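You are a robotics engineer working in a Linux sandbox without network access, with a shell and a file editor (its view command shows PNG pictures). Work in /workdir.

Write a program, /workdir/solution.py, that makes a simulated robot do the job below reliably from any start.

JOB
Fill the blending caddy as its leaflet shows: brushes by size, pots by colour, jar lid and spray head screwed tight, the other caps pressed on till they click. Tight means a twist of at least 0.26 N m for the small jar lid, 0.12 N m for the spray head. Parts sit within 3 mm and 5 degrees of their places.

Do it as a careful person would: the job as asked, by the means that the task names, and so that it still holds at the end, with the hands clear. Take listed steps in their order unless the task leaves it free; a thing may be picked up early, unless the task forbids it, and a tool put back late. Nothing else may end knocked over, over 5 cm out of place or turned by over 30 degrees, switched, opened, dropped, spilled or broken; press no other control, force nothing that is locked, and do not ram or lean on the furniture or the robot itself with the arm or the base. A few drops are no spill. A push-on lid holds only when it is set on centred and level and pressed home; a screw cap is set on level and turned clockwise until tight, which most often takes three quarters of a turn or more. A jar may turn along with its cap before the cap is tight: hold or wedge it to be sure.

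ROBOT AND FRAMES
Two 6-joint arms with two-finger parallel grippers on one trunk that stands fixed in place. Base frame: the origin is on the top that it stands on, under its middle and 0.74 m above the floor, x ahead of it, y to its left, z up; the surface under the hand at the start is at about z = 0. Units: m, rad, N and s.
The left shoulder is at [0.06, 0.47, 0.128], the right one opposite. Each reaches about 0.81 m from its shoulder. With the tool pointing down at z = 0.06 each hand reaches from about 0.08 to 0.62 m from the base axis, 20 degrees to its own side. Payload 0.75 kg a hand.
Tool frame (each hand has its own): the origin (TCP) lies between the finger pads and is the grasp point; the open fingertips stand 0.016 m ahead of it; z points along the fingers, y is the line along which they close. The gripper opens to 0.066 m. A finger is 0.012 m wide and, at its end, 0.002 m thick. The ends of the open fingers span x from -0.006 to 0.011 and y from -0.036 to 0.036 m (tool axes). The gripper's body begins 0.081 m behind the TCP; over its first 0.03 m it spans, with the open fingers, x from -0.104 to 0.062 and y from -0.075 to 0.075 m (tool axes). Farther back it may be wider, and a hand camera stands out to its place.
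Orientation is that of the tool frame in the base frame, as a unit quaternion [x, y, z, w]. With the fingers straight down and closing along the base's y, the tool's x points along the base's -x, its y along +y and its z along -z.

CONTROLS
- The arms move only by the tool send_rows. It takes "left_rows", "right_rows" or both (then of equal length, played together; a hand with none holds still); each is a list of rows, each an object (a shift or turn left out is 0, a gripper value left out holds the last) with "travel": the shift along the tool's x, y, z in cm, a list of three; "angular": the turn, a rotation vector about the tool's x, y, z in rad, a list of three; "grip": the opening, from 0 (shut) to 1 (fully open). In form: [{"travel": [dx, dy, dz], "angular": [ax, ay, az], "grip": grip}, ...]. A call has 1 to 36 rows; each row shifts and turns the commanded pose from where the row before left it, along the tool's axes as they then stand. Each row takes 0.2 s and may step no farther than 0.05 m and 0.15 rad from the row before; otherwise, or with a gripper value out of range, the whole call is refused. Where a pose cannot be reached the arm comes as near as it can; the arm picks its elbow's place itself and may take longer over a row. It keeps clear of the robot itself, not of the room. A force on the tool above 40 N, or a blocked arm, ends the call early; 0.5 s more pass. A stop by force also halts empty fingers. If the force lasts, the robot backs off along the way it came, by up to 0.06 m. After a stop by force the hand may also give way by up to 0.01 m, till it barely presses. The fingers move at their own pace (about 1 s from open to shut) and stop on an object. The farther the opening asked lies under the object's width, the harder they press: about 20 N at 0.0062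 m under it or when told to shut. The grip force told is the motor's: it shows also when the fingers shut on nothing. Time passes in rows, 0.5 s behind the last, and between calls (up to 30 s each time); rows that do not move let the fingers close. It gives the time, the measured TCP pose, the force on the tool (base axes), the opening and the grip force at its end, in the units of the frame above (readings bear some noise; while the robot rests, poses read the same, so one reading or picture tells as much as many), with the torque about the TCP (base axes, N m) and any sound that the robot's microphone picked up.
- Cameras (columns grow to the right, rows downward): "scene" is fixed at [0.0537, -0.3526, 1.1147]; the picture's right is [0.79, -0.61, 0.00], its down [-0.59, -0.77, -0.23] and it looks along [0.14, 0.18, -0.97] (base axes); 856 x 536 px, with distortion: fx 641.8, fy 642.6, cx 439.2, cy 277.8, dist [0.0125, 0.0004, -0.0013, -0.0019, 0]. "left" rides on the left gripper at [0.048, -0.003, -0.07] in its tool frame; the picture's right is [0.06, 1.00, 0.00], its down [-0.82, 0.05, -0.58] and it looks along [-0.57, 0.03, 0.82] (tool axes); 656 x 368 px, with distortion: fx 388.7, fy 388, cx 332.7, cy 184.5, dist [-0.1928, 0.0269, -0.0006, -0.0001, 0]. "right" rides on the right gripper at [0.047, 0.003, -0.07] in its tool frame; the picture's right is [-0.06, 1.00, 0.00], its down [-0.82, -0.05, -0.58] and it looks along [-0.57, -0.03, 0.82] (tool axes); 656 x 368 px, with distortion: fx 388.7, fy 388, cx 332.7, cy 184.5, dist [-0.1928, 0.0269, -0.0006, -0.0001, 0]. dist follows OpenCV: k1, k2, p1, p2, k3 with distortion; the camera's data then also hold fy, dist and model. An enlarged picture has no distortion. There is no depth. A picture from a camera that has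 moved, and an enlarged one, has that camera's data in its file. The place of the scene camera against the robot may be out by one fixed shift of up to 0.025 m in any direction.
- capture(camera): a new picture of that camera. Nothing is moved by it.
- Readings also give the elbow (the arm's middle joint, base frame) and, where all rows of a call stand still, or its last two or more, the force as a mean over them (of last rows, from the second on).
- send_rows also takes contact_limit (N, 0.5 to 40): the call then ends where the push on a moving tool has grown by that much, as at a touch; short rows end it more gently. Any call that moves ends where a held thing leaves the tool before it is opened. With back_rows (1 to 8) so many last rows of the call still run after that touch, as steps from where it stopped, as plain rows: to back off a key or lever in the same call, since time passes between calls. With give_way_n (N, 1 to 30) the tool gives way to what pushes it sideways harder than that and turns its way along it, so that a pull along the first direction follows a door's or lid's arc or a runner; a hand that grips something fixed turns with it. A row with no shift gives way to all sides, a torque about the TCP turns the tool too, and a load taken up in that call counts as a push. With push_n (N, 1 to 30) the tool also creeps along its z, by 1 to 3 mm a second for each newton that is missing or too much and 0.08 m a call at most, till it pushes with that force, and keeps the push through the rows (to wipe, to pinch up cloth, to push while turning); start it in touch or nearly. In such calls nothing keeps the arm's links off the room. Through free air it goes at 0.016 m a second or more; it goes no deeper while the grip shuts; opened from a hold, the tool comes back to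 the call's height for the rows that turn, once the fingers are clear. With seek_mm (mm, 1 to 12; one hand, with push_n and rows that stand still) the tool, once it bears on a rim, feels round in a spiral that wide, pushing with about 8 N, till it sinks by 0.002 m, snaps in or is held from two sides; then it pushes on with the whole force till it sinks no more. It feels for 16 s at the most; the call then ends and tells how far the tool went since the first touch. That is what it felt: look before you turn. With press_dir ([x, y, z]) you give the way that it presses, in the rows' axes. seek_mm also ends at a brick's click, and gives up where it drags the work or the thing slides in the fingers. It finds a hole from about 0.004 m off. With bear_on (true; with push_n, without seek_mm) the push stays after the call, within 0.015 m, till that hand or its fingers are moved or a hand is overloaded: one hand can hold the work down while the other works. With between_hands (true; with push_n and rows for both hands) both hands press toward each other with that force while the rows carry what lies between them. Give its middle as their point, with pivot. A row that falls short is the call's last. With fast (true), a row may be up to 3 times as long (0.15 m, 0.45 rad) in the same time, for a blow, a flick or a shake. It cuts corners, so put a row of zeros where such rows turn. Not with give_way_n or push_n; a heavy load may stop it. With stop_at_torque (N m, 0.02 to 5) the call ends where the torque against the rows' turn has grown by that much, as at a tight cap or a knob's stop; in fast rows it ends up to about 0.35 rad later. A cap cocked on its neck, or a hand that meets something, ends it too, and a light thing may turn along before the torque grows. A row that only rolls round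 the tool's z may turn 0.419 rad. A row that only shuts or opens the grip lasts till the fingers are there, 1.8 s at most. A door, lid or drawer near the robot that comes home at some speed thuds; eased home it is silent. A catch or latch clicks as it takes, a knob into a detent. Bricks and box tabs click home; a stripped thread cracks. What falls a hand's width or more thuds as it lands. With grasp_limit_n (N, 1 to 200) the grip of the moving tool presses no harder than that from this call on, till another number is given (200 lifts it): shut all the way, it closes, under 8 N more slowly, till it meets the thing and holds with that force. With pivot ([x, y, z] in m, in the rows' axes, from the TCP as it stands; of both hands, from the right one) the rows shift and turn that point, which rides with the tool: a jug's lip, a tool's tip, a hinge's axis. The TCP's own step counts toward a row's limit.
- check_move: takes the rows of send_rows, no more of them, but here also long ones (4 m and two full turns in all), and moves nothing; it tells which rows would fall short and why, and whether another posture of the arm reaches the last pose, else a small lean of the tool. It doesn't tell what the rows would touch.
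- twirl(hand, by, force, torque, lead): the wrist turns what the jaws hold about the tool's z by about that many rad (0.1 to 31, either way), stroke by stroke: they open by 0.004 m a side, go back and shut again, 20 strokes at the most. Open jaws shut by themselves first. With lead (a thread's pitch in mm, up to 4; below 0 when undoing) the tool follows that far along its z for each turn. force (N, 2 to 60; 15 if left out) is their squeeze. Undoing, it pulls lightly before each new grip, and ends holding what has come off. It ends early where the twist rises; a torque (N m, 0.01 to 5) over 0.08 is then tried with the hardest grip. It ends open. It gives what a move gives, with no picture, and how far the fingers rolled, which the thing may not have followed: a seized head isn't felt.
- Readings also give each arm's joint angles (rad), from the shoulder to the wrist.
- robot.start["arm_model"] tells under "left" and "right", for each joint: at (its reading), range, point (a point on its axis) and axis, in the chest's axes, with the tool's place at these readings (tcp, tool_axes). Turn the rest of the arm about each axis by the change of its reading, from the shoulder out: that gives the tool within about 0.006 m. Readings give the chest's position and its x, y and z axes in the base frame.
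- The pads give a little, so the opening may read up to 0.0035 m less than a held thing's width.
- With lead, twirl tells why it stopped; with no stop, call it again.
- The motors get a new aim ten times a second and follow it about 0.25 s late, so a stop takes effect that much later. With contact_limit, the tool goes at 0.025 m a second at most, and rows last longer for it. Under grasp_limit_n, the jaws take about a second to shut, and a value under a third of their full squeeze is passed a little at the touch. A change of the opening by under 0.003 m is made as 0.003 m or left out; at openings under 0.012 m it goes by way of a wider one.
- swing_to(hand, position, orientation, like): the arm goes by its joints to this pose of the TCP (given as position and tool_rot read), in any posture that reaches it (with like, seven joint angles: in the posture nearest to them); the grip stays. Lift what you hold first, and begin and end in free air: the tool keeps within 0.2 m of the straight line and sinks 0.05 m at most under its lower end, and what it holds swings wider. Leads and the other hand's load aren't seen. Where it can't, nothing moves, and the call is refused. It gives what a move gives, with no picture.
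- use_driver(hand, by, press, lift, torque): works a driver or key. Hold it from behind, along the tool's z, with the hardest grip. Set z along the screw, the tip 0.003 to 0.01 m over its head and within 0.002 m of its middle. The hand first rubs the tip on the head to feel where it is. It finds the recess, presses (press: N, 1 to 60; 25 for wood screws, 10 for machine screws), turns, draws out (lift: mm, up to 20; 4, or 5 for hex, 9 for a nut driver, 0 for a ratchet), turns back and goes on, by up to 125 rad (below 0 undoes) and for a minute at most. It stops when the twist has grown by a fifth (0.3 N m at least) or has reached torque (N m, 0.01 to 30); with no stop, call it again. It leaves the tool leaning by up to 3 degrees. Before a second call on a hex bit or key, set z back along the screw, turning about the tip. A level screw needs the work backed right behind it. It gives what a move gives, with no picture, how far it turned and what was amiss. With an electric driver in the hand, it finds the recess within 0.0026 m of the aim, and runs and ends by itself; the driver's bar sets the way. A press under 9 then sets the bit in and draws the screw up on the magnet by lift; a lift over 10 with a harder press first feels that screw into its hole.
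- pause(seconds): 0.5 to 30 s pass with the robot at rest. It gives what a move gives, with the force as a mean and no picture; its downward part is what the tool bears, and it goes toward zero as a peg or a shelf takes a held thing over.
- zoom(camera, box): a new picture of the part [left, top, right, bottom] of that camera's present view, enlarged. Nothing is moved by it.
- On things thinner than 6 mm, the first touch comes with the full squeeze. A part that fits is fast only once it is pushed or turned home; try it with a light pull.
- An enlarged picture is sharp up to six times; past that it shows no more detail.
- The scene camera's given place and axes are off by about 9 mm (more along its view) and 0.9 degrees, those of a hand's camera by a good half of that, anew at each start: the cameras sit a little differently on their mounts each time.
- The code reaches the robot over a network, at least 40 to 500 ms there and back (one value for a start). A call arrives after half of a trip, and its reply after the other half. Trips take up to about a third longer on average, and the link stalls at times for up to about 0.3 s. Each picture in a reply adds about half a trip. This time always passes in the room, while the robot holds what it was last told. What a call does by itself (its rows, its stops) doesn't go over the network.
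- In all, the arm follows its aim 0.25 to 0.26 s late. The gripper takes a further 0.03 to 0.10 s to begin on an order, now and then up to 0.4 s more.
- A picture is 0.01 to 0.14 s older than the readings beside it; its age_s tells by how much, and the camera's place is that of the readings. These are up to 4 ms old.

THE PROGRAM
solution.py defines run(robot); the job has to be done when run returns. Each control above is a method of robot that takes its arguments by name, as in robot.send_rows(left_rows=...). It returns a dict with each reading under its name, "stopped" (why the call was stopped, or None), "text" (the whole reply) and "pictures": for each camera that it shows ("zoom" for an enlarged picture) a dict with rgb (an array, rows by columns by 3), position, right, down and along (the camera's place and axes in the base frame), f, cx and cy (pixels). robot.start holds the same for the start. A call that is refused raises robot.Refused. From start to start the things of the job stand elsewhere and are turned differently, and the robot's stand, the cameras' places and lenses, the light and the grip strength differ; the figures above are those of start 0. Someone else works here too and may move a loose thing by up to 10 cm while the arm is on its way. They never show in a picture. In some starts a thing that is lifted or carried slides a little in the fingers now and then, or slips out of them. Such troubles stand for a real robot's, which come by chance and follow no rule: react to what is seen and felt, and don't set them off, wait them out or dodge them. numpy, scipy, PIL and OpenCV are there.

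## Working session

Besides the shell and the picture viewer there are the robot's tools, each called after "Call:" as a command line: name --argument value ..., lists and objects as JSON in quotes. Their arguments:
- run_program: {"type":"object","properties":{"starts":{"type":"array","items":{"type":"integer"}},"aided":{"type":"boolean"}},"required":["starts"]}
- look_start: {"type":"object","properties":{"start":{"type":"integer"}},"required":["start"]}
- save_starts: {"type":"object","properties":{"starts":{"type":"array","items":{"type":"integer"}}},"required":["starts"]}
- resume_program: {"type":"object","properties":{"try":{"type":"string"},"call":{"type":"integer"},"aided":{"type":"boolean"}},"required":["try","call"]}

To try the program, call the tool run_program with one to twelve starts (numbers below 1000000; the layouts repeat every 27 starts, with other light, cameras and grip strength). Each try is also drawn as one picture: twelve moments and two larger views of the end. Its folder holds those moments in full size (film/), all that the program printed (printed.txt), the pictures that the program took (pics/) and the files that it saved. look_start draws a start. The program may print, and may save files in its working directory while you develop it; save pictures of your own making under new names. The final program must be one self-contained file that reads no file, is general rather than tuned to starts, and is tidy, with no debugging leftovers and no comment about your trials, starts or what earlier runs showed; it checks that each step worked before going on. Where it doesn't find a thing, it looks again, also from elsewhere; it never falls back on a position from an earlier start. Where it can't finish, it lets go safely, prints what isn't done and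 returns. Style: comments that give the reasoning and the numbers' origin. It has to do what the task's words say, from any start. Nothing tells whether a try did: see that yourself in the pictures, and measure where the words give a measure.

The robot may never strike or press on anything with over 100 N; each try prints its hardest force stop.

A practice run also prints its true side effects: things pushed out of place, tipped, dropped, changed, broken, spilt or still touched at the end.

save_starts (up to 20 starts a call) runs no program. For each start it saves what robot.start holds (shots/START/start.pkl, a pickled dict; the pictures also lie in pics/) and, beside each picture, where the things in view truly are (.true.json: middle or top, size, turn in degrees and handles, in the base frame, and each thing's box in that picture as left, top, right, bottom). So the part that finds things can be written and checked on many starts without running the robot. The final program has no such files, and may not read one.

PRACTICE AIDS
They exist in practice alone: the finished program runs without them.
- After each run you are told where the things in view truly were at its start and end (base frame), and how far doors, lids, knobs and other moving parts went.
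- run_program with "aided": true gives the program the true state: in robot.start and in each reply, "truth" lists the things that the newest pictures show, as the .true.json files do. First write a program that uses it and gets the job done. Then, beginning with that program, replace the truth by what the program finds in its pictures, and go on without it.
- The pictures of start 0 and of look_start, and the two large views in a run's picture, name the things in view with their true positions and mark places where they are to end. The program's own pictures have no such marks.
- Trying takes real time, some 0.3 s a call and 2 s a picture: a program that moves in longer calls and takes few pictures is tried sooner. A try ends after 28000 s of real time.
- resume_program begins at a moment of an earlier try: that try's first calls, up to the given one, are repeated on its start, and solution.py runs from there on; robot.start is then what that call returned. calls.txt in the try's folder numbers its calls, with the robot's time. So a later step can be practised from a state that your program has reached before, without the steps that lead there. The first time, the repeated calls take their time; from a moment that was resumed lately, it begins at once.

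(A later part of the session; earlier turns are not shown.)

```bash
cd /workdir; cat src/50_space.py src/60_find.py src/70_cell.py
```

```text
# ------------------------------------------------------------------------------------------------
# Keeping clear of things
# ------------------------------------------------------------------------------------------------

def box_balls(low, high, pad):
    """Balls (x, y, z, radius) that stand for a box: large ones inside, small ones along its edges."""
    low, high = np.array(low), np.array(high)
    radius = (high - low).min() / 2
    inner = grid(*(np.linspace(a + radius, b - radius, int((b - a) / radius / 1.7 + 0.1)) for a, b in zip(low, high)))
    outer = grid(*(np.linspace(a, b, int((b - a) / 0.02) + 2) for a, b in zip(low, high)))
    outer = outer[np.sum((outer == low) | (outer == high), 1) >= 2]
    return np.vstack([np.c_[inner, np.full(len(inner), radius + pad)], np.c_[outer, np.full(len(outer), pad)]])


# The gripper in its tool frame, measured in pictures: slide rail, camera, motor, second camera.
GRIPPER_BODY = np.vstack([
    box_balls([-0.025, -0.075, -0.1], [0.042, 0.075, -0.073], 3 * MM),
    box_balls([0.03, -0.011, -0.092], [0.063, 0.011, -0.068], 3 * MM),
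    box_balls([-0.03, -0.03, -0.135], [0.03, 0.03, -0.1], 3 * MM),
    box_balls([-0.11, -0.024, -0.14], [-0.025, 0.024, -0.093], 4 * MM)])
WRIST_BALLS = np.array([[0, 0, z, 0.042] for z in (-0.15, -0.175, -0.2)])
FOREARM_BALLS = np.array([[0, 0, z, 0.042] for z in np.linspace(0, 0.27, 10)])
UPPER_ARM_BALLS = np.array([[0, 0, z, 0.05] for z in np.linspace(0.18, 0.3, 4)] + [[0.06, 0, 0.3, 0.055]])
FAR = 0.03    # more room than this is no better


def finger_balls(opening):
    balls = []
    for z in (0.016, 0.009, 0.001, -0.008, -0.018, -0.029, -0.041, -0.053, -0.065):
        low, high, inner, outer = finger_section(z, opening)
        pad = 0.3 * MM + 0.03 * (0.016 - z)
        balls += [[x, side * y, z, pad] for side in (-1, 1) for y in (inner, outer)
                  for x in np.linspace(low, high, 2 if z > -0.005 else 4)]
    return np.array(balls)


def arm_solids(arm):
    """An arm as an obstacle for the other one."""
    frames = arm.base @ link_frames(arm.angles)
    shoulder, elbow, wrist, tool = frames[1, :3, 3], frames[2, :3, 3], frames[4, :3, 3], frames[6]
    reach = arm.opening / 2
    return [rod(shoulder, elbow, 0.07), rod(elbow, wrist, 0.045), rod(wrist, spot(tool, -0.1 * Z), 0.045),
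            box(tool, [-0.025, -0.075, -0.1], [0.063, 0.075, -0.068]),
            box(tool, [-0.11, -0.024, -0.14], [0, 0.024, -0.093])] + [
        box(tool, [low, -reach - width, z - 0.021], [high, reach + width, z])
        for z in (0.016, -0.005, -0.026, -0.047)
        for low, high, _, width in [finger_section(z - 0.021, 0)]]


class Space:
    """The room that an arm has, with its fingers at some opening and perhaps a part in them.

    cargo are balls in the tool frame. upright is the direction in the tool frame that has to keep
    pointing up, for things that could spill.
    """

    def __init__(self, arm, solids, opening, cargo=np.zeros((0, 4)), upright=None):
        self.arm, self.solids, self.upright = arm, solids, upright
        self.hand = np.vstack([GRIPPER_BODY, cargo, finger_balls(opening), WRIST_BALLS])
        self.bulky = len(GRIPPER_BODY) + len(cargo)
        self.radii = np.r_[self.hand[:, 3], FOREARM_BALLS[:, 3], UPPER_ARM_BALLS[:, 3]]

    def room(self, angles, floor=True):
        """The least distance to any obstacle for each set of angles; negative if it collides or is NaN.

        Without floor, the table only counts where it is hit: low grasps have to come close to it.
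        """
        flat = np.reshape(angles, (-1, 6))
        room = np.full(len(flat), -1.0)
        usable = np.flatnonzero(self.arm.in_range(flat))
        for first in range(0, len(usable), 500):
            room[usable[first:first + 500]] = self.measure(flat[usable[first:first + 500]], floor)
        return room.reshape(np.shape(angles)[:-1])

    def measure(self, angles, floor):
        frames = self.arm.base @ link_frames(angles)
        balls = np.concatenate([moved(frames[:, 6], self.hand[:, :3]), moved(frames[:, 3], FOREARM_BALLS[:, :3]),
                                moved(frames[:, 1], UPPER_ARM_BALLS[:, :3])], 1)
        gaps = balls[..., 2] - self.radii
        if not floor:
            gaps = np.where(gaps > 0, FAR, gaps)
        # The hand and its cargo against the arm's own forearm, a rod 0.03 m in radius.
        own = moved(inverse(frames[:, 3]) @ frames[:, 6], self.hand[:self.bulky, :3])
        own[..., 2] -= np.clip(own[..., 2], 0, FOREARM - 0.03)
        own = (length(own) - 0.03 - self.radii[:self.bulky]).min(1)
        low, high = (balls - self.radii[:, None]).min(1) - FAR, (balls + self.radii[:, None]).max(1) + FAR
        for solid in self.solids:
            near = np.flatnonzero(np.all((high > solid.low) & (low < solid.high), 1))
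            if len(near):
                reach = self.radii[:, None] + FAR
                which, ball = np.nonzero(np.all((balls[near] + reach > solid.low) & (balls[near] - reach < solid.high), 2))
                which = near[which]
                gaps[which, ball] = np.minimum(gaps[which, ball], solid.distance(balls[which, ball]) - self.radii[ball])
        return np.minimum(gaps.min(1), np.where(own > 0, FAR, own))

    def levelled(self, path):
        """The nearest postures with the cargo upright."""
        if self.upright is None:
            return path
        tools = self.arm.tool_at(path)
        return self.arm.angles_for(about(tools[..., :3, 3], swing(tools[..., :3, :3] @ self.upright, Z)) @ tools)

    def route(self, start, goal, margin=0.012):
        """Legs of a way through free air. Near its two ends it needs no more room than they have."""
        ends = np.array([start, goal])
        end_places, end_room = self.arm.tool_at(ends)[:, :3, 3], self.room(ends)

        def leg(a, b):
            path = np.linspace(a, b, int(span(a, b) / 0.008) + 2)
            path[1:-1] = self.levelled(path[1:-1]) if len(path) > 2 else path[1:-1]
            if not abs(np.diff(path, axis=0)).max() < 0.25:
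                return None
            away = length(self.arm.tool_at(path)[:, None, :3, 3] - end_places)
            needed = np.minimum(margin, (end_room - 1.5 * MM + 0.1 * away).min(1))
            clear = np.all(self.room(path[::5]) >= needed[::5]) and np.all(self.room(path) >= needed)
            return path if clear else None

        def straightened(stops):
            legs, at = [], 0
            while at < len(stops) - 1:
                for to in range(len(stops) - 1, at, -1):
                    path = leg(stops[at], stops[to])
                    if path is not None:
                        break
                else:
                    return None
                legs.append(path)
                at = to
            return legs

        # Straight, or over the top: both ends raised to one height.
        for height in np.arange(end_places[:, 2].min(), 0.46, 0.04):
            lift = shift(np.maximum(height - end_places[:, 2:], 0) * Z)
            raised = self.arm.angles_for(lift @ self.arm.tool_at(ends))
            legs = straightened([start, *raised[self.room(raised) > margin], goal])
            if legs:
                return legs
        # Else two trees of random stops grow toward each other.
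        rng = np.random.default_rng(0)
        trees = [[[start]], [[goal]]]
        for attempt in range(1500):
            mine, other = trees[attempt % 2], trees[1 - attempt % 2]
            stop = start + (goal - start) * rng.uniform(-0.1, 1.1, 6) + rng.normal(size=6) * rng.uniform(0.1, 0.9)
            branch = min(mine, key=lambda stops: span(stops[-1], stop))
            stop = self.levelled(branch[-1] + (stop - branch[-1]) * min(1, 0.3 / span(branch[-1], stop)))
            if self.room(stop) < 0 or leg(branch[-1], stop) is None:
                continue
            mine.append(branch + [stop])
            meet = min(other, key=lambda stops: span(stops[-1], stop))
            if leg(stop, meet[-1]) is not None:
                stops = mine[-1] + meet[::-1]
                legs = straightened(stops[::-1] if attempt % 2 else stops)
                if legs:
                    return legs
        raise Trouble(f'no free way for the {self.arm.name} arm')


# ------------------------------------------------------------------------------------------------
# Finding things in the survey pictures
# ------------------------------------------------------------------------------------------------

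TABLE = (-0.12, -0.82), (0.72, 0.42)    # the part of the table that the hands can reach


def table_colour(views):
    """The commonest of the brighter colours in some pictures: that of the bare table."""
    colours = np.vstack([view.rgb[::4, ::4][view.fingers[::4, ::4] == 0] for view in views]) + 1.0
    colours = colours[colours.sum(1) > np.median(colours.sum(1))]
    logs = np.log(colours)
    centre = np.median(logs, 0)
    for _ in range(6):
        off = logs - centre
        centre = logs[(abs(off.mean(1)) < 0.25) & (off.std(1) < 0.04)].mean(0)
    return np.exp(centre)


def edge_directions(image, seen, blur=0.8):
    """Edge direction as cosine and sine of twice its angle, scaled to 1 for any clear edge."""
    logs = cv2.GaussianBlur(np.log(image + 20), (0, 0), blur)
    gx, gy = (cv2.Sobel(logs, cv2.CV_32F, dx, 1 - dx) / 8 for dx in (0, 1))
    seen = cv2.erode(seen.astype(np.float32), np.ones((7, 7), np.uint8))
    xx, yy, xy = (gx * gx).mean(2), (gy * gy).mean(2), (gx * gy).mean(2)
    scale = seen / (xx + yy + 0.012 ** 2)
    return (xx - yy) * scale, 2 * xy * scale, seen


def ring_scores(directions, radius, width):
    """At each cell, the share of a circle round it that lies on an edge, and the share in sight."""
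    offsets = np.arange(-int(radius + 2 * width + 1), int(radius + 2 * width + 1) + 1)
    x, y = np.meshgrid(offsets, offsets, indexing='ij')
    ring = np.exp(-0.5 * ((np.hypot(x, y) - radius) / width) ** 2)
    ring, angle = ring / ring.sum(), 2 * np.arctan2(y, x)
    cosine, sine, seen = (cv2.filter2D(layer, -1, ring * factor, borderType=cv2.BORDER_CONSTANT)
                          for layer, factor in zip(directions, (np.cos(angle), np.sin(angle), 1)))
    return cosine + sine, seen


def search_caddy(view):
    """The pose on the table at which the caddy's twelve holes match a picture best, and the match."""
    plan = Plan(*TABLE, 2 * MM)
    directions = edge_directions(*plan.redraw(view, CADDY.TOP))
    holes = np.array(list(CADDY.HOLES.values()))
    rings = {radius: np.pad(ring_scores(directions, radius / plan.step, 1.2)[0], 80) for radius in set(holes[:, 2])}
    best = 0, np.eye(4)
    for yaw in np.arange(0, 360, 2) * DEG:
        cells = np.rint(moved(turn(2, yaw), holes) / plan.step).astype(int) + 80
        score = sum(rings[radius][i:i + plan.shape[0], j:j + plan.shape[1]]
                    for (i, j, _), radius in zip(cells, holes[:, 2]))
        cell = np.unravel_index(score.argmax(), plan.shape)
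        if score[cell] > best[0]:
            best = score[cell], shift([*plan.cells[cell], 0]) @ turn(2, yaw)
    return best


def sight_caddy(view, pose, slack):
    """The caddy's pose as one picture shows it, if the camera's aim is off by up to slack (rad)."""
    steps = np.arange(-slack, slack + 1e-6, 0.012)
    tries = view.pose @ twist(grid(steps, steps, [-slack / 3, 0, slack / 3], [0], [0], [0])) @ inverse(view.pose) @ pose
    pose = tries[score_poses(view, CADDY.outline, tries, 3).argmax()]
    fit = Fit([view], CADDY, pose, np.r_[[0.1] * 3, [0.03] * 3], (10, 7, 5, 3, 2, 1.5))
    return fit if fit.count > 90 and fit.share > 0.6 else None


class Sighting:
    """The caddy's pose in the frame of a camera, with weights that say how sure each direction is."""

    def __init__(self, view, fit):
        self.arm, self.readings = view.arm, view.readings
        self.mount = inverse(view.arm.stated_tool(view.readings)) @ view.stated
        self.caddy = inverse(view.pose) @ fit.pose
        carry = untwist(self.caddy @ twist(np.eye(6) * 1e-6) @ inverse(self.caddy)).T / 1e-6
        # The arm repeats a posture to about 0.5 mrad and 0.15 mm.
        covariance = carry @ fit.covariance @ carry.T + np.diag(np.r_[[5e-4] * 3, [1.5e-4] * 3] ** 2)
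        self.weights = np.linalg.cholesky(np.linalg.inv(covariance)).T


def adjust(arms, sightings, caddy):
    """Calibrate the arms so that all sightings show the caddy at one place, flat on the table."""
    count = len(Arm.SPREAD)
    stacks = [[np.array([getattr(one, name) for one in sightings if one.arm is arm])
               for name in ('readings', 'mount', 'caddy', 'weights')] for arm in arms]

    def misses(values):
        pose = caddy @ twist(np.r_[0, 0, values[:3], 0])
        found = []
        for arm, errors, (readings, mounts, seen, weights) in zip(arms, values[3:].reshape(-1, count), stacks):
            arm.calibrate(errors)
            found.append(errors / Arm.SPREAD)
            if len(readings):
                cameras = arm.tool_at(arm.true_angles(readings)) @ mounts @ arm.mount_error
                found.append((weights @ untwist(inverse(cameras) @ pose @ inverse(seen))[..., None]).ravel())
        return np.concatenate(found)

    values = np.concatenate([np.zeros(3)] + [arm.errors for arm in arms])
    for loss in ('linear', 'soft_l1'):
        values = least_squares(misses, values, x_scale=0.01, loss=loss, f_scale=2, max_nfev=15).x
    return caddy @ twist(np.r_[0, 0, values[:3], 0]), misses(values)


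# ------------------------------------------------------------------------------------------------
# The workplace: both arms, what is known about the table, and ways to look at it
# ------------------------------------------------------------------------------------------------

DOWN = turn(1, np.pi)    # fingers down, closing along y, the camera on the side of the shoulder


class Workplace:
    def __init__(self, robot):
        self.robot = robot
        self.left, self.right = self.arms = Arm(robot, 'left'), Arm(robot, 'right')
        self.caddy = None
        self.wall = -0.615      # y of the wall on the right, at its nearest until it has been seen
        self.leaflet = None
        self.parts = leaflet_parts()
        self.clutter = None     # whatever else stands on the table
        self.views = []         # the survey pictures
        self.sightings = []

    def other(self, arm):
        return self.left if arm is self.right else self.right

    def furniture(self):
        """The fixed things in the arms' way. The towel rail belongs to the wall; the rest to the robot."""
        world = np.eye(4)
        solids = [box(world, [-1, -1.5, -1], [1.5, self.wall, 1]), box(world, [0.7, -1.5, -1], [1.5, 1.5, 1]),
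                  rod([0.005, self.wall + 0.064, 0.366], [-0.5, self.wall + 0.064, 0.366], 0.008),
                  rod([0, 0, 0], [0, 0, 0.06], 0.05), rod([0, 0, 0.03], [-0.15, 0, 0.55], 0.025),
                  rod([-0.11, 0, 0.56], [-0.11, 0, 0.78], 0.09), box(world, [0.53, 0.36, 0], [0.7, 0.9, 0.26])]
        for arm in self.arms:
            solids += [box(arm.shoulder, [-0.2, -0.11, -0.128], [0.11, 0.11, -0.06]),
                       Solid(arm.shoulder, [0.07, 0.07, 0.05], True)]
        if self.leaflet is None:
            solids.append(box(shift([0.46, 0, 0]) @ turn(1, 38 * DEG), [0, -0.8, 0], [0.2, -0.05, 0.32]))
        return solids

    def things(self, *without):
        """The caddy and the parts that stand or lie somewhere."""
        solids = [solid.at(self.caddy) for solid in CADDY.bulk] if CADDY not in without else []
        return solids + [solid for part in self.parts.values() if part not in without for solid in part.solids()]

    def obstacles(self, arm, *without):
        solids = self.furniture() + arm_solids(self.other(arm))
        if self.clutter is None:
            # Until the parts are found, the whole table counts as covered up to the tallest of them.
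            return solids + [box(np.eye(4), [-0.1, -0.8, 0], [0.7, 0.8, 0.115])]
        return solids + self.clutter + self.things(*without)

    def space(self, arm, opening=None, without=(), part=None, grasp=None):
        """The room for an arm with what it holds, or with a part that it is going to hold."""
        part, grasp = (arm.held, arm.grasp) if part is None else (part, grasp)
        solids = self.obstacles(arm, part, *without)
        if part is None:
            return Space(arm, solids, arm.opening if opening is None else opening)
        cargo = np.vstack([solid.at(grasp).balls() for solid in part.shape.bulk])
        stands = part.shape in (POT, JAR, BOTTLE, CUP, BRIDGE) and abs(arm.tool[2, :3] @ grasp[:3, 2] if part.pose is None else part.pose[2, 2]) > 0.9
        return Space(arm, solids, part.shape.width, cargo, grasp[:3, 2] if stands else None)

    def go(self, arm, angles, opening=None):
        """Take an arm through free air to a posture."""
        widest = max(arm.opening, opening or 0)
        arm.follow(*self.space(arm, widest).route(arm.angles, angles), opening=opening)

    def parking(self, arm):
        """Out of the other arm's way, in front of its own shoulder."""
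        return arm.angles_for(shift([0.34, 0.48 if arm is self.left else -0.46, 0.34]) @ DOWN)

    def park(self, arm):
        if span(arm.angles, self.parking(arm)) > 0.05:
            self.go(arm, self.parking(arm))

    def picture(self, arm):
        return View(self.robot.capture(camera=arm.name)['pictures'][arm.name], arm)

    def close_up(self, arm, points):
        """An enlarged picture round these points."""
        arm.lens.pose = arm.tool @ arm.mount
        pixels, size = arm.lens.pixels(points)[0], arm.lens.size
        half = size / 2 * np.clip((np.ptp(pixels, axis=0) / size).max() * 1.1, 1 / 6, 1)
        middle = np.clip((pixels.min(0) + pixels.max(0)) / 2, half, size - half)
        frame = np.rint(np.r_[middle - half, middle + half]).astype(int).tolist()
        return View(self.robot.zoom(camera=arm.name, box=frame)['pictures']['zoom'], arm)

    def viewpoints(self, arm, target, distances, tilts):
        """Free postures that aim the arm's camera at a point, and how far from plumb it looks in each."""
        distance, tilt, side, roll = grid(distances, np.array(tilts) * DEG, np.arange(12) * 30 * DEG,
                                          np.arange(12) * 30 * DEG).T
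        cameras = (shift(target) @ turn(2, side) @ turn(1, np.pi - tilt) @ turn(2, roll + side)
                   @ shift(-distance[:, None] * Z))
        angles = arm.angles_for(cameras @ inverse(arm.mount))
        free = self.space(arm, FULL_OPENING).room(angles) > 0.015
        return angles[free], tilt[free]

    def survey(self):
        """Pictures of the whole table from above. Open fingers hide the least of it."""
        rows = {self.left: [(0.04, 0.25), (0.27, 0.27), (0.5, 0.25), (0.52, 0.05), (0.29, 0.07), (0.1, 0.06)],
                self.right: [(0.3, -0.62), (0.3, -0.44), (0.5, -0.32), (0.5, -0.12), (0.3, -0.08),
                             (0.28, -0.26), (0.08, -0.14)]}
        for arm, targets in rows.items():
            self.park(self.other(arm))
            for target in targets:
                angles, tilts = self.viewpoints(arm, [*target, 0], [0.3, 0.36], [0, 12, 24, 36, 48])
                if len(angles):
                    self.go(arm, angles[np.argmin(0.5 * tilts + span(angles, arm.angles))], FULL_OPENING)
                    self.views.append(self.picture(arm))
            arm.white = table_colour([view for view in self.views if view.arm is arm])

    def calibrate(self):
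        """Look at the caddy from many postures of each arm, and work out how the readings are off."""
        guesses = sorted(((*search_caddy(view), view) for view in self.views), key=lambda guess: -guess[0])
        for _, self.caddy, view in guesses:
            fit = sight_caddy(view, self.caddy, 0.036)
            if fit is not None:
                self.note(view, fit)
                break
        else:
            raise Trouble('the caddy is not in sight')
        for arm, count in ((self.right, 12), (self.left, 8)):
            self.park(self.other(arm))
            pool, _ = self.viewpoints(arm, self.caddy[:3, 3], [0.22, 0.29], [5, 20, 35, 48])
            # Postures as unlike each other as can be, visited nearest first.
            chosen = [pool[np.argmin(span(pool, arm.angles))]]
            while len(chosen) < count:
                apart = length((pool[:, None] - np.array(chosen)) * [2, 1.5, 1.5, 1, 1.5, 0.5]).min(1)
                chosen.append(pool[apart.argmax()])
            while chosen:
                self.go(arm, chosen.pop(np.argmin(span(np.array(chosen), arm.angles))))
                view = self.picture(arm)
                known = sum(one.arm is arm for one in self.sightings)
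                fit = sight_caddy(view, self.caddy, 0.144 if known < 3 else 0.048)
                if fit is not None:
                    self.note(view, fit)
        for view in self.views:
            view.place()

    def note(self, view, fit):
        self.sightings.append(Sighting(view, fit))
        self.caddy, self.misses = adjust(self.arms, self.sightings, self.caddy)
```

```bash
cd /workdir; cat src/80_hands.py
```

```text
# ------------------------------------------------------------------------------------------------
# Taking a part and putting it in its place
# ------------------------------------------------------------------------------------------------

BACK_OFF = 55 * MM      # from here the hand camera shows a part whole, between the open fingers
LIFT = 35 * MM          # how far a part is raised over the table or its top gate before it travels
RESTING = 3.3 * MM      # a hand that lags this far behind its command presses with some 5 N
GAP = 7 * MM            # between each open finger and the part


def open_width(shape):
    return min(shape.width + 2 * GAP, FULL_OPENING)


def lean_of(tools):
    return np.arccos(np.clip(-tools[..., 2, 2], -1, 1))


def pinched(grasp, hold):
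    """The fingers push a part to their middle and square to them; it can only slide and swing."""
    slip = untwist(shift(-PAD) @ grasp @ hold @ shift(PAD)) * [0, 1, 0, 1, 0, 1]
    return shift(PAD) @ twist(slip) @ shift(-PAD) @ inverse(hold)


class Hands(Workplace):

    def access(self, arm, part, tools, lift):
        """How good it is to take or leave a part at each tool pose (under 0: impossible), and the
        postures there: backed off along the fingers, at the part, and raised."""
        stations = np.stack([tools @ shift(-BACK_OFF * Z), tools @ shift(-BACK_OFF / 2 * Z), tools,
                             shift(lift / 2 * Z) @ tools, shift(lift * Z) @ tools], -3)
        angles = arm.angles_for(stations)
        angles[~(abs(np.diff(angles, axis=-2)).max((-2, -1)) < 0.45)] = np.nan
        space = Space(arm, self.obstacles(arm, part), open_width(part.shape))
        room = space.room(angles, floor=False).min(-1)
        merit = (2 + np.minimum(room / 0.012, 1) + np.minimum(room / 0.004, 1) + 0.5 * arm.ease(angles).min(-1)
                 - 0.5 * lean_of(tools) ** 2)
        return np.where(room > MM, merit, -9), angles[..., ::2, :]

    def plan_move(self, arm, part, goal, lift):
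        """The best tool pose to take a part at, such that the same hold can put it at the goal."""
        grips = turn(2, part.shape.spins) @ part.shape.holds[:, None]
        take, here = self.access(arm, part, part.pose @ grips, LIFT)
        leave, there = self.access(arm, part, goal @ grips, lift)
        if part.tight and lift > LIFT:
            # A screw cap needs room to be turned both ways from there.
            stroke = sum(np.cumprod([np.roll(leave > 0, way * step, 1) for step in (1, 2, 3, 4)], 0).sum(0) for way in (-1, 1))
            leave = np.where((leave > 0) & (stroke > 1), leave + 0.4 * stroke, -9)
        # A hold is worth more if the camera sees the part's lower end in it.
        arm.lens.pose = arm.mount
        rows = arm.lens.pixels(spot(inverse(part.shape.holds), part.shape.bottom * Z))[0][:, 1]
        seen = abs(rows / arm.lens.size[1] - 0.5) < 0.45
        merit = (take[:, :, None] + leave[:, None] + 1.5 * seen[:, None, None] - 0.3 * span(here[:, :, None, 0], arm.angles)
                 - 0.8 * span(here[:, :, None, 2], there[:, None, :, 2]))
        merit = np.where((take[:, :, None] > 0) & (leave[:, None] > 0), merit, 0)
        for index in np.argsort(-merit, None)[:3]:
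            hold, first, second = np.unravel_index(index, merit.shape)
            if merit[hold, first, second] <= 0:
                break
            space = self.space(arm, part=part, grasp=inverse(grips[hold, first]))
            try:
                space.route(here[hold, first, 2], there[hold, second, 2])
                return merit[hold, first, second], grips[hold, first]
            except Trouble:
                continue
        return 0, None

    def sight_part(self, views, part):
        """Measure a loose part afresh. It rests on something, so its height and tilt are nearly known."""
        middle = shift(spot(part.pose, (part.shape.bottom + part.shape.top) / 2 * Z))
        tilt = 0.002 if part.pose[2, 2] > 0.99 else 0.02
        blockers = [solid.corners for solid in self.things(part, CADDY)]
        return Fit(views, part.shape, part.pose, [tilt, tilt, 0.05, 4 * MM, 4 * MM, 1.2 * MM], (14, 9, 5, 3, 2),
                   blockers=blockers, frame=middle)

    def pick(self, arm, part, grip):
        """Take a part with the tool at this pose in the part's frame, and raise it."""
        shape = part.shape
        if len(shape.spins) > 2:
            # A round part has no front, so its y may as well be the line that the fingers close along.
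            spin = turn(2, heading(grip[:3, 1]) - np.pi / 2)
            part.pose, grip = part.pose @ spin, inverse(spin) @ grip
        self.go(arm, arm.angles_for(part.pose @ grip @ shift(-BACK_OFF * Z)), open_width(shape))
        fit = self.sight_part([self.picture(arm)], part)
        self.log('pick', part, fit, part.pose)
        part.pose = fit.pose
        tool = part.pose @ grip
        arm.follow(arm.line(tool @ shift(-0.03 * Z), tool @ shift(-9 * MM * Z)), speed=0.7)
        for back in (6, 3, 0, 0, 0):
            arm.guide(tool @ shift(-back * MM * Z))
            if not back and length((arm.tool - tool)[:3, 3]) < 1.3 * MM:
                break
        arm.grip(0)
        print('   closed', arm.opening, (inverse(tool) @ arm.tool)[:3, 3] * 1e3)
        if not shape.width - 5 * MM < arm.opening < shape.width + 2 * MM:
            raise Trouble(f'the fingers closed to {arm.opening / MM:.0f} mm on the {part.name}')
        arm.held, arm.hold, arm.grasp = part, grip, pinched(inverse(arm.tool) @ part.pose, grip)
        part.pose, part.seated = None, False
        arm.follow(arm.line(shift(LIFT * Z) @ arm.tool), speed=0.6)

    def sight_held(self, arm, view):
        """Measure how a part sits in the fingers. It may have slid or swung, but not toward a finger."""
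        shape = arm.held.shape
        if shape is OVERCAP:
            shape = Squeezed(shape, min((arm.opening + 0.5 * MM) / shape.width, 1))
        slides = np.arange(-9, 10, 1.5) * MM
        fit = fit_around([view], shape, view.tool @ pinched(arm.grasp, arm.hold), view.tool @ shift(PAD),
                         grid([0], np.arange(-24, 25, 2) * DEG, [0], slides, [0], slides),
                         [0.02, 0.04, 0.015, MM, 0.4 * MM, MM])
        self.log('held ' + arm.held.name, shape, fit, view.tool @ arm.grasp)
        arm.grasp = inverse(view.tool) @ fit.pose

    def sight_caddy(self, arm, view):
        """Measure the caddy from where the hand is, which also takes out what calibration left."""
        solids = self.things(CADDY) + ([solid.at(view.tool @ arm.grasp) for solid in arm.held.shape.bulk] if arm.held else [])
        fit = Fit([view], CADDY, self.caddy, [1e-4, 1e-4, 0.004, 1.2 * MM, 1.2 * MM, 0.4 * MM], (6, 4, 3, 2),
                  blockers=[solid.corners for solid in solids], frame=shift(view.tool[:3, 3] * [1, 1, 0]))
        self.log('caddy', CADDY, fit, self.caddy)
        if fit.count < 35:
            return
        for part in self.parts.values():
            if part.seated:
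                part.pose = fit.pose @ inverse(self.caddy) @ part.pose
        self.caddy = fit.pose

    def tool_for(self, arm, goal):
        """The tool pose, nearest to the present one, at which the held part is at the goal."""
        shape, now = arm.held.shape, arm.tool @ arm.grasp
        if len(shape.spins) > 2:
            goal = shift(goal[:3, 3] - now[:3, 3]) @ about(now[:3, 3], swing(now[:3, 2], goal[:3, 2])) @ now
        else:
            goals = goal @ turn(2, shape.spins)
            goal = goals[np.argmax(goals[:, :3, 0] @ now[:3, 0])]
        return goal @ inverse(arm.grasp)

    def carry(self, arm, goal, lift):
        """Bring the held part to a height over its goal."""
        part = arm.held
        for hold in (inverse(arm.grasp), arm.hold):
            merit, angles = self.access(arm, part, goal @ turn(2, part.shape.spins) @ hold, lift)
            if merit.max() > 0:
                break
        else:
            raise Trouble(f'the {part.name} cannot be put down as it is held')
        self.go(arm, angles[np.nanargmax(merit - 0.8 * span(angles[:, 2], arm.angles)), 2])

    def descend(self, arm, tool, touch, passed=-np.inf):
        """Lower the held part in short steps, till it has passed a height over its goal or rests
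        on something, which it may from the height touch on. It tells how high it has stayed."""
        start = arm.tool[2, 3] - tool[2, 3]
        if start > touch + 12 * MM:
            start = touch + 8 * MM
            arm.follow(arm.line(shift(start * Z) @ tool), speed=0.5, free=False)
        for height in np.arange(start - 2 * MM, min(start, touch) - 24 * MM, -2 * MM):
            lag = arm.guide(shift(height * Z) @ tool, touching=height < touch)
            print(f'   at {height * 1e3:.1f}: lag {lag * 1e3:.1f}', ((arm.tool - tool) @ arm.grasp)[:2, 3] * 1e3, arm.force)
            if height + lag < passed:
                break
            if height < touch and lag > RESTING:
                arm.guide(shift((height + lag) * Z) @ tool, touching=True)
                break
        return height + lag

    def release(self, arm):
        part = arm.held
        part.pose = arm.tool @ arm.grasp
        arm.grip(open_width(part.shape))
        arm.held = None
        arm.follow(arm.line(arm.tool @ shift(-BACK_OFF * Z)), speed=0.7)

    def choose(self, part, goal, lift):
        """The arm and the grip for taking a part straight to a goal."""
        for arm in (self.right, self.left):
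            with self.imagined(parked=self.other(arm)):
                _, grip = self.plan_move(arm, part, goal, lift)
            if grip is not None:
                return arm, grip
        return None, None

    @contextlib.contextmanager
    def imagined(self, poses=(), parked=None):
        """For planning: some parts elsewhere, or an arm out of the way."""
        poses = dict(poses)
        before = {part: part.pose for part in poses}, parked and parked.readings
        for part, pose in poses.items():
            part.pose = pose
        if parked:
            parked.readings = self.parking(parked) - parked.offsets
        try:
            yield
        finally:
            for part, pose in before[0].items():
                part.pose = pose
            if parked:
                parked.readings = before[1]

    def seat_of(self, part):
        return self.caddy @ part.seat

    def later(self, part):
        """Where the parts before this one will be when its turn has come."""
        earlier = itertools.takewhile(lambda other: other is not part, self.parts.values())
        return {other: self.seat_of(other) for other in earlier if not other.seated}

    def stopovers(self, part):
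        """Poses on free parts of the table, the most promising first."""
        with self.imagined(self.later(part)):
            solids = self.furniture() + self.clutter + self.things(part)
        solids += self.things(part)
        places = grid(np.arange(0.04, 0.56, 0.01), np.arange(-0.5, 0.2, 0.01), [0])
        free = np.min([solid.distance(places + 0.01 * Z) for solid in solids], 0) - part.shape.radius
        tall = np.min([solid.distance(places + 0.15 * Z) for solid in solids], 0)
        reach = [length(places - arm.shoulder[:3, 3]) for arm in self.arms]
        nearer = np.argmin([length(part.pose[:3, 3] - arm.shoulder[:3, 3]) for arm in self.arms])
        merit = (np.minimum(free, 0.05) + 0.3 * np.minimum(tall, 0.16) - 0.2 * np.maximum(reach[1] - 0.5, 0)
                 - 0.2 * np.maximum(reach[nearer] - 0.52, 0) - np.maximum(0.27 - reach[1], 0))
        merit[free < (0.045 if part.shape is SPRAY_HEAD else 0.012)] = -9
        for _ in range(8):
            best = merit.argmax()
            if merit[best] > -9:
                merit[length(places - places[best]) < 0.04] = -9
                yield from shift(places[best]) @ part.shape.rests

    def relay(self, part):
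        """Move a part to a place from which it can be taken to its seat when its turn has come."""
        for stop in self.stopovers(part):
            with self.imagined({**self.later(part), part: stop}):
                onward, _ = self.choose(part, self.seat_of(part), part.gates[0] + LIFT)
            arm, grip = self.choose(part, stop, LIFT) if onward else (None, None)
            if arm:
                break
        else:
            raise Trouble(f'no way to bring the {part.name} within reach')
        print('relay', part.name, arm.name, stop[:3, 3])
        self.park(self.other(arm))
        self.pick(arm, part, grip)
        self.carry(arm, stop, LIFT)
        self.sight_held(arm, self.picture(arm))
        self.descend(arm, self.tool_for(arm, stop), 2 * MM)
        self.release(arm)

    def fetch(self, part):
        """Bring a part over its seat. It gives the arm that holds it."""
        lift = part.gates[0] + LIFT
        arm, grip = self.choose(part, self.seat_of(part), lift)
        if arm is None:
            self.relay(part)
            arm, grip = self.choose(part, self.seat_of(part), lift)
        print('fetch', part.name, arm.name, 'lean', round(lean_of(grip) / DEG) * -np.sign(grip[2, 0]))
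        self.park(self.other(arm))
        self.pick(arm, part, grip)
        self.carry(arm, self.seat_of(part), lift)
        return arm

    def aim(self, arm):
        view = self.picture(arm)
        self.sight_held(arm, view)
        self.sight_caddy(arm, view)
        return self.tool_for(arm, self.seat_of(arm.held))
```

```bash
cd /workdir; cat src/90_job.py; cat dev/harness.py dev/s0.py dev/e6.py dev/e9.py build.py
```

```text
# ------------------------------------------------------------------------------------------------
# The job
# ------------------------------------------------------------------------------------------------

FOOT_HOLD = 4 * MM * Z     # the TCP on a vessel's axis when the fingertips reach 20 mm up from its foot
ROLL = 130 * DEG           # one stroke of the wrist


# Where to try next, around the aim, if a part has landed on a rim. Holes are 1 mm wider than parts.
NUDGES = np.vstack([0 * Z, 0 * Z, 1.3 * MM * circle(5)[[0, 2, 4, 1, 3]], 2.6 * MM * circle(7)[[0, 3, 6, 2, 5, 1, 4]]])


class Job(Hands):

    def insert(self, arm):
        """Lower the held part through its gates till it rests. It gives the tool pose for the seat."""
        part = arm.held
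        slender = isinstance(part.shape, Brush)
        early, late = (4 * MM, 7 * MM) if slender else (MM, 3 * MM)
        for nudge in NUDGES:
            tool = shift(nudge) @ self.aim(arm)
            if all(self.descend(arm, tool, gate + early, gate - late) < gate - late for gate in part.gates[:-1]):
                height = self.descend(arm, tool, part.gates[-1] + early)
                print('   rests at', height)
                if part.rest < height < part.gates[-1] + 3 * MM and not slender:
                    # It is caught on the rim. Feeling round overshoots about as far as it had to go.
                    arm.seek()
                    tool = shift((arm.tool - tool)[:3, 3] * [0.5, 0.5, 0]) @ tool
                    height = self.descend(arm, tool, arm.tool[2, 3] - tool[2, 3])
                    print('   rests now at', height)
                if height < part.rest:
                    return tool
            print('BLOCKED')
            arm.follow(arm.line(shift((part.gates[0] + LIFT) * Z) @ tool), speed=0.5)
        raise Trouble(f'the {part.name} does not go in')

    def press(self, arm, tool):
        """Push a cap home, harder and harder. It tells whether the click was heard."""
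        for force in (10, 15, 20, 25, 30):
            lag = arm.guide(tool, touching=True, load=np.r_[-force * Z, 0, 0, 0])
            print('   press', force, lag, arm.force, arm.opening, extra(arm))
            clicked = 'snap' in arm.text or 'click' in arm.text
            if clicked:
                break
        arm.guide(shift(lag * Z) @ tool, touching=True)
        return clicked

    def run_down(self, arm, vessel):
        """Screw a cap down on a vessel in its well, pressing lightly, stroke by stroke."""
        cap, base = arm.held, arm.tool
        centre = (base @ arm.grasp)[:3, 3]
        turns = np.arange(-24, 25) * 5 * DEG
        angles = arm.angles_for(about(centre, turn(2, turns)) @ base)
        free = Space(arm, self.obstacles(arm, cap, vessel), cap.shape.width + 10 * MM).room(angles) > 4 * MM
        smooth = abs(np.diff(angles, axis=0)).max(1) < 0.3
        first = 24 + int(np.cumprod(free[25:] & smooth[24:]).sum())
        last = 24 - int(np.cumprod(free[23::-1] & smooth[23::-1]).sum())
        print('   arc', turns[first] / DEG, turns[last] / DEG)
        at, turned, sunk = 24, 0, 0

        def poses(indices):
            return shift(sunk * Z) @ about(centre, turn(2, turns[indices])) @ base

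        def regrip(index):
            arm.grip(cap.shape.width + 10 * MM)
            arm.follow(arm.line(*poses(np.linspace(last, index, index - last + 2).astype(int))))
            arm.guide(poses(index))
            arm.guide(poses(index))
            arm.grip(0)

        for _ in range(10):
            arm.follow(arm.line(*poses(np.arange(at, last - 1, -1))), speed=0.5, free=False, load=np.r_[-7 * Z, 0, 0, 0])
            turned += turns[at] - turns[last]
            sunk = arm.tool[2, 3] - base[2, 3]
            print(f'   {turned / DEG:.0f}: z {(arm.tool @ arm.grasp)[2, 3] * 1e3:.1f}', arm.force, arm.moment, extra(arm))
            arm.guide(poses(last), touching=True)
            if turned > 330 * DEG:
                break
            at = first
            regrip(at)
        regrip(24)

    def screw(self, arm, vessel):
        """From here on the cap and its vessel are one part, in the hand and still to be tightened."""
        cap = arm.held
        self.run_down(arm, vessel)
        vessel.shape, vessel.slack = CAPPED[cap.shape], cap.tight
        lower = shift(-vessel.shape.height * Z)
        arm.held, arm.hold, arm.grasp = vessel, inverse(lower) @ arm.hold, arm.grasp @ lower
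        vessel.pose, vessel.seated = None, False
        del self.parts[cap.name]
        arm.follow(arm.line(shift((vessel.gates[0] + LIFT) * Z) @ arm.tool), speed=0.5)
        self.sight_held(arm, self.picture(arm))

    def meeting(self, arm, helper):
        """Postures in which one hand holds a vessel about level and the other is ready to take its foot."""
        side = np.sign(helper.shoulder[1, 3])
        x, y, z, yaw, tilt, spin = grid([0.3, 0.36, 0.42], [-0.04, 0.04], [0.26, 0.33], [-20, 0, 20],
                                        [80, 90, 100], np.arange(12) * 30).T
        vessels = shift(np.c_[x, y, z]) @ turn(2, yaw * DEG) @ turn(0, side * tilt * DEG) @ turn(2, spin * DEG)
        holding = arm.angles_for(vessels @ inverse(arm.grasp))
        # The helper's wrist rolls round the vessel's axis, so any roll will do: its middle one is taken.
        ready = solve_angles(inverse(helper.base) @ vessels @ shift(FOOT_HOLD - BACK_OFF * Z))
        ready[:, 5] = -ROLL / 2
        with self.imagined(parked=helper):
            room = self.space(arm).room(holding)
        with self.imagined(parked=arm):
            stroke = ready[:, None] + np.linspace(0, ROLL, 5)[:, None] * np.eye(6)[5]
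            room = np.minimum(room, self.space(helper, FULL_OPENING).room(stroke).min(1))
        merit = np.where(room > 0.015, arm.ease(holding) + helper.ease(ready) + np.minimum(ready[:, 4], 0.8)
                         - 0.5 * span(holding, arm.angles), -9)
        best = merit.argmax()
        if merit[best] == -9:
            raise Trouble('no room for the hands to meet')
        return holding[best], ready[best]

    def centre_on_foot(self, helper, vessel, pose):
        """Look at the vessel's foot and put the open fingers round it, along its axis."""
        fit = Fit([self.picture(helper)], vessel.shape, pose, [0.004, 0.004, 1e-4, 3 * MM, 3 * MM, 2 * MM],
                  (25, 14, 9, 5, 3, 2))
        self.log('foot', vessel, fit, pose)
        pose, now = fit.pose if fit.share > 0.4 else pose, helper.tool
        tool = shift(spot(pose, FOOT_HOLD) - now[:3, 3]) @ about(now[:3, 3], swing(now[:3, 2], pose[:3, 2])) @ now
        tool = tool @ shift(-MM * X)    # a little toward the middle of the pads
        if length((tool - now)[:3, 3]) > 0.02:
            helper.follow(helper.line(tool @ shift(-0.03 * Z), tool @ shift(-6 * MM * Z)), speed=0.7)
            helper.guide(tool @ shift(-3 * MM * Z))
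        helper.guide(tool)
        helper.guide(tool)
        return pose

    def twist_tight(self, arm, helper):
        """Roll the held vessel against its cap in steps. It tells the greatest lasting twist.

        The moment read includes the wrist's friction, which is measured with open fingers first.
        A running thread bumps every 30 degrees, so only a twist that lasts that long counts.
        """
        vessel, lasting = arm.held, [0]
        pose = self.centre_on_foot(helper, vessel, arm.tool @ arm.grasp)
        for _ in range(6):
            pose = self.centre_on_foot(helper, vessel, pose)
            friction = np.mean([helper.roll(0.06) for _ in range(3)][1:])
            helper.grip(0)
            if abs(helper.opening - vessel.shape.foot) > 5 * MM:
                raise Trouble(f'the {helper.name} hand missed the foot of the {vessel.name}')
            twists, done = [0, 0], False
            while helper.readings[5] < ROLL / 2 and not done:
                twists.append(helper.roll(0.13) - friction)
                lasting.append(max(np.median(twists[-4:]), min(twists[-2:]) - 0.05))
                # From about 0.15 N m over the twist asked, the cap rolls out of the other hand.
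                done = lasting[-1] > vessel.slack + 0.09 or np.sum(np.array(lasting) > vessel.slack + 0.04) > 5
            print('   twist', round(friction, 2), np.round(twists[2:], 2), helper.opening, [l for l in extra(helper) if 'heard' in l])
            helper.roll(-0.03)
            helper.grip(FULL_OPENING)
            if done:
                break
            helper.roll(-ROLL / 2 - helper.readings[5])
        return max(lasting)

    def tighten(self, arm):
        """A vessel turns along in its well long before its cap is tight, so the other hand takes it."""
        helper, vessel = self.other(arm), arm.held
        holding, ready = self.meeting(arm, helper)
        self.go(arm, holding)
        self.go(helper, ready, FULL_OPENING)
        reached = self.twist_tight(arm, helper)
        helper.follow(helper.line(helper.tool @ shift(-BACK_OFF * Z)), speed=0.7)
        self.park(helper)
        # The twist read is up to a fifth too high.
        if reached < 1.2 * vessel.slack:
            raise Trouble(f'the cap of the {vessel.name} does not get tight')
        vessel.slack = 0
# ---- development harness (not part of the final program) ----
import pickle, time, traceback, os, zlib
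np.set_printoptions(precision=4, suppress=True, linewidth=180)


class Spy:
    def __init__(self, robot, calls=0):
        self.robot, self.calls, self.start, self.Refused = robot, calls, robot.start, robot.Refused
        self.t0, self.spent, self.now, self.last, self.pics = time.time(), 0, 0, robot.start, 0

    def __getattr__(self, name):
        def call(**kw):
            self.calls += 1
            t = time.time()
            r = getattr(self.robot, name)(**kw)
            self.spent += time.time() - t
            self.now = r.get('time', self.now); self.last = r
            self.pics += name in ('capture', 'zoom')
            return r
        return call

    def stamp(self):
        return f'[c{self.calls} p{self.pics} sim {self.now:.0f} real {time.time() - self.t0:.0f} wait {self.spent:.0f}]'


SHAPES = {**BRUSHES, 'cjar': CAPPED[JAR_LID], 'cbottle': CAPPED[SPRAY_HEAD]}
LOGN = [0]; FITS = []
def overlay(v, shape, pose, im=None, col=(0, 255, 0)):
    if im is None: im = (np.clip(v.smooth(.5) / 215, 0, 1) ** .75 * 255).astype(np.uint8)
    e = shape.edges(spot(inverse(pose), v.eye)); px, _, vis = e.seen_from(v, pose)
    for p in px[vis]: cv2.circle(im, tuple(np.rint(p * 8).astype(int)), 6, col, -1, cv2.LINE_AA, 3)
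    return im
def _log(self, tag, part, fit, before):
    shape = getattr(part, 'shape', part); name = getattr(part, 'name', '')
    d = fit.pose @ inverse(before); c = (fit.pose - before)[:3, 3] * 1e3
    print(f'  [{LOGN[0]}] {tag} {name}: {fit.count:.0f}/{len(fit.hits)} moved {c.round(1)} turned {(untwist(d)[:3] / DEG).round(1)}')
    for k, v in enumerate(fit.views):
        im = overlay(v, shape, fit.pose, overlay(v, shape, before, col=(255, 0, 0)))
        cv2.imwrite(f'log{LOGN[0]:03d}_{k}_{tag.split()[0]}.jpg', im[:, :, ::-1])
    FITS.append(dict(n=LOGN[0], tag=tag, name=name, views=fit.views, pose=fit.pose, before=before))
    LOGN[0] += 1
Workplace.log = _log
_fit_init = Fit.__init__
def _fit(self, views, *a, **k):
    _fit_init(self, views, *a, **k); self.views = views
Fit.__init__ = _fit


def freeze(o, memo=None):
    """Plain-data copy of the program's objects."""
    memo = {} if memo is None else memo
    if id(o) in memo: return memo[id(o)][0]
    if isinstance(o, Spy): return {'__class': 'robot'}
    if type(o).__module__ == Spy.__module__:
        for k, v in list(globals().items()) + [(('SHAPES', k), v) for k, v in globals().get('SHAPES', {}).items()]:
            if v is o: return {'__class': 'global', 'name': k}
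        d = {'__class': type(o).__name__}; memo[id(o)] = d, o
        for k, v in vars(o).items():
            if k == 'fingers': continue
            d[k] = {'__class': 'png', 'data': cv2.imencode('.png', v)[1].tobytes()} if k == 'rgb' else freeze(v, memo)
        return d
    if isinstance(o, dict): return {k: freeze(v, memo) for k, v in o.items()}
    if isinstance(o, (list, tuple)): return type(o)(freeze(v, memo) for v in o)
    return o


def thaw(d, robot=None, memo=None, top=True):
    memo = {} if memo is None else memo
    def go(d):
        if id(d) in memo: return memo[id(d)]
        if isinstance(d, dict) and '__class' in d:
            c = d['__class']
            if c == 'robot': return robot
            if c == 'png': return cv2.imdecode(np.frombuffer(d['data'], np.uint8), 1)
            if c == 'global': return SHAPES[d['name'][1]] if isinstance(d['name'], tuple) else globals()[d['name']]
            o = object.__new__(globals()[c if c not in ('Workplace', 'Hands') else 'Job' if 'Job' in globals() else 'Hands']); memo[id(d)] = o
            for k, v in d.items():
                if k not in ('__class', 'eye'): setattr(o, k, go(v))
            return o
        if isinstance(d, dict): return {k: go(v) for k, v in d.items()}
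        if isinstance(d, (list, tuple)): return type(d)(go(v) for v in d)
        return d
    o = go(d)
    for v in memo.values():
        if isinstance(v, View):
            pose = v.pose
            if not getattr(v, 'keep', False): v.place()
    return o


def dump(name, o):
    pickle.dump(freeze(o), open(name, 'wb'))


def undump(name, robot=None):
    return thaw(pickle.load(open(name, 'rb')), robot)




def view_from(path, arm, opening=.066):
    import json
    j = json.load(open(path[:-4] + '.json')); j['rgb'] = cv2.imread(path)[:, :, ::-1]
    keep = arm.readings, arm.opening
    arm.readings = solve_angles(inverse(arm.shoulder) @ stated_camera(j) @ inverse(arm.stated_mount)); arm.opening = opening
    v = View(j, arm); arm.readings, arm.opening = keep
    return v
def start0(robot):
    """state after run 018 call 102, with the parts put in by hand"""
    d = undump('/workdir/runs/018_start0/w.pkl', robot); w = d['w']; V = w.views
    for a, v in ((w.left, V[0]), (w.right, V[-1])): a.lens = Lens(dict(rgb=v.rgb, f=v.focal[0], fy=v.focal[1], cx=v.centre[0], cy=v.centre[1], dist=v.dist, position=X, right=X, down=Y, along=Z))
    w.caddy = w.caddy @ shift([0, .0006, 0]); w.parts = P = leaflet_parts(); w.wall = -.665
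    w.leaflet = 1; w.clutter = [box(shift([.4537, -.0705, 0]), [-.024, -.024, 0], [.024, .024, .056]), box(shift([0.505, 0, 0]) @ turn(1, 38 * DEG), [0, -0.62, 0], [0.2, -0.17, 0.31]),
                                box(np.eye(4), [.2, .21, 0], [.37, .5, .03])]
    T = {t['name']: np.array(t['centre']) * [1, 1, 0] + [-.001, .002, 0] for t in d['truth']}
    for c in 'white teal blue purple'.split(): P[c + ' pot'].pose = shift(T[c + ' paint pot'])
    for c in 'white teal'.split(): P[c + ' lid'].pose = shift(T[c + ' pot lid'])
    P['blue lid'].pose = shift(V[5].on_level(np.array([170, 166]) / .75, .011)[0] * [1, 1, 0])
    P['purple lid'].pose = shift(V[4].on_level(np.array([210, 66]) / .75, .011)[0] * [1, 1, 0])
    for n, t in (('cup', 'rinse cup'), ('jar', 'small retarder jar'), ('bottle', 'small mist bottle'), ('bridge', 'brush bridge')): P[n].pose = shift(T[t])
    P['jar lid'].pose = shift([.46, .132, 0])
    P['spray head'].pose = shift([0.3674, -0.1266, 0.0428]) @ swing(Z, np.array([-0.9293, -0.2892, -0.2298]))
    P['overcap'].pose = shift([0.4428, -0.15, 0.0105]) @ swing(Z, np.array([0.5058, -0.8625, 0]))
    for c, s in BRUSHES.items():
        P[c + ' brush'].pose = shift(T[c + ' blending brush'] + .0195 * Z) @ turn(2, -2 * DEG) @ turn(1, np.pi / 2 + .026) @ turn(2, np.pi / 2) @ shift(-(s.top / 2 + .001) * Z)
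    return w
def extra(arm): return [l for l in arm.text.split('\n') if not l.startswith(('left', 'right', 'chest', 'time'))]

def check(w, arm, part):
    v = w.picture(arm); w.sight_caddy(arm, v)
    f = Fit([v], part.shape, part.pose, [.03, .03, .05, .002, .002, .002], (10, 6, 3, 2), blockers=[s.corners for s in w.things(part)])
    w.log('check', part, f, part.pose); print('   vs seat', untwist(inverse(w.seat_of(part)) @ f.pose) * np.r_[[1 / DEG] * 3, [1e3] * 3])

def save(w, robot):
    dump(f'w{robot.calls}.pkl', w); dump('fits.pkl', FITS); print('SAVED', robot.stamp())

def simple(w, robot, name):
    part = w.parts[name]; arm = w.fetch(part); tool = w.insert(arm)
    if 'lid' in name or 'cap' in name: print('CLICK', w.press(arm, tool))
    w.release(arm); part.seated = True; part.pose = w.seat_of(part); check(w, arm, part); save(w, robot)

def resume(robot, file, dz=0):
    w = undump(file, robot); new = leaflet_parts()
    for n, p in w.parts.items():
        p.seat, p.gates, p.tight, p.rest = new[n].seat, new[n].gates, new[n].tight, new[n].rest
        if p.seated and dz: p.pose = w.seat_of(p)
    for a in w.arms: a.errors[19] += dz; a.calibrate(a.errors)
    return w

def truth(robot, arm, *keys):
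    r = robot.capture(camera=arm.name); t = r.get('truth', []); t = t['things'] if isinstance(t, dict) else t
    return [{k: v for k, v in x.items() if k not in ('box', 'size')} for x in t if any(k in x['name'] for k in keys)]

def run(robot):
    robot = Spy(robot, 674); w = resume(robot, '/workdir/runs/036_start0/w674.pkl'); P = w.parts
    try:
        arm = w.right; b = arm.held; b.slack = .12; arm.grasp = arm.grasp @ shift(4 * MM * Z); arm.hold = shift(-4 * MM * Z) @ arm.hold
        w.tighten(arm)
        w.carry(arm, w.seat_of(b), b.gates[0] + LIFT); w.insert(arm); w.release(arm); b.seated = True; b.pose = w.seat_of(b); check(w, arm, b); save(w, robot)
        o = P['overcap']; o.pose = o.pose
        for n in ['overcap', 'purple pot', 'white pot', 'purple lid', 'white lid']:
            try: simple(w, robot, n)
            except Trouble: traceback.print_exc()
            if w.left.held or w.right.held: break
    except Exception: traceback.print_exc()
"""build.py [dev/exp.py]  -> solution.py (with harness if an experiment is given); always writes dev/lib.py"""
import sys,glob
body=''.join(open(f).read() for f in sorted(glob.glob('/workdir/src/*.py')))
h=open('/workdir/dev/harness.py').read()
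open('/workdir/dev/lib.py','w').write(body+'\n\n'+h)
if len(sys.argv)>1:
    if sys.argv[1]=='final': open('/workdir/solution.py','w').write(body.rstrip()+'\n')
    else: open('/workdir/solution.py','w').write(body+'\n\n'+h+''.join(open(f).read() for f in sys.argv[1:]))
```

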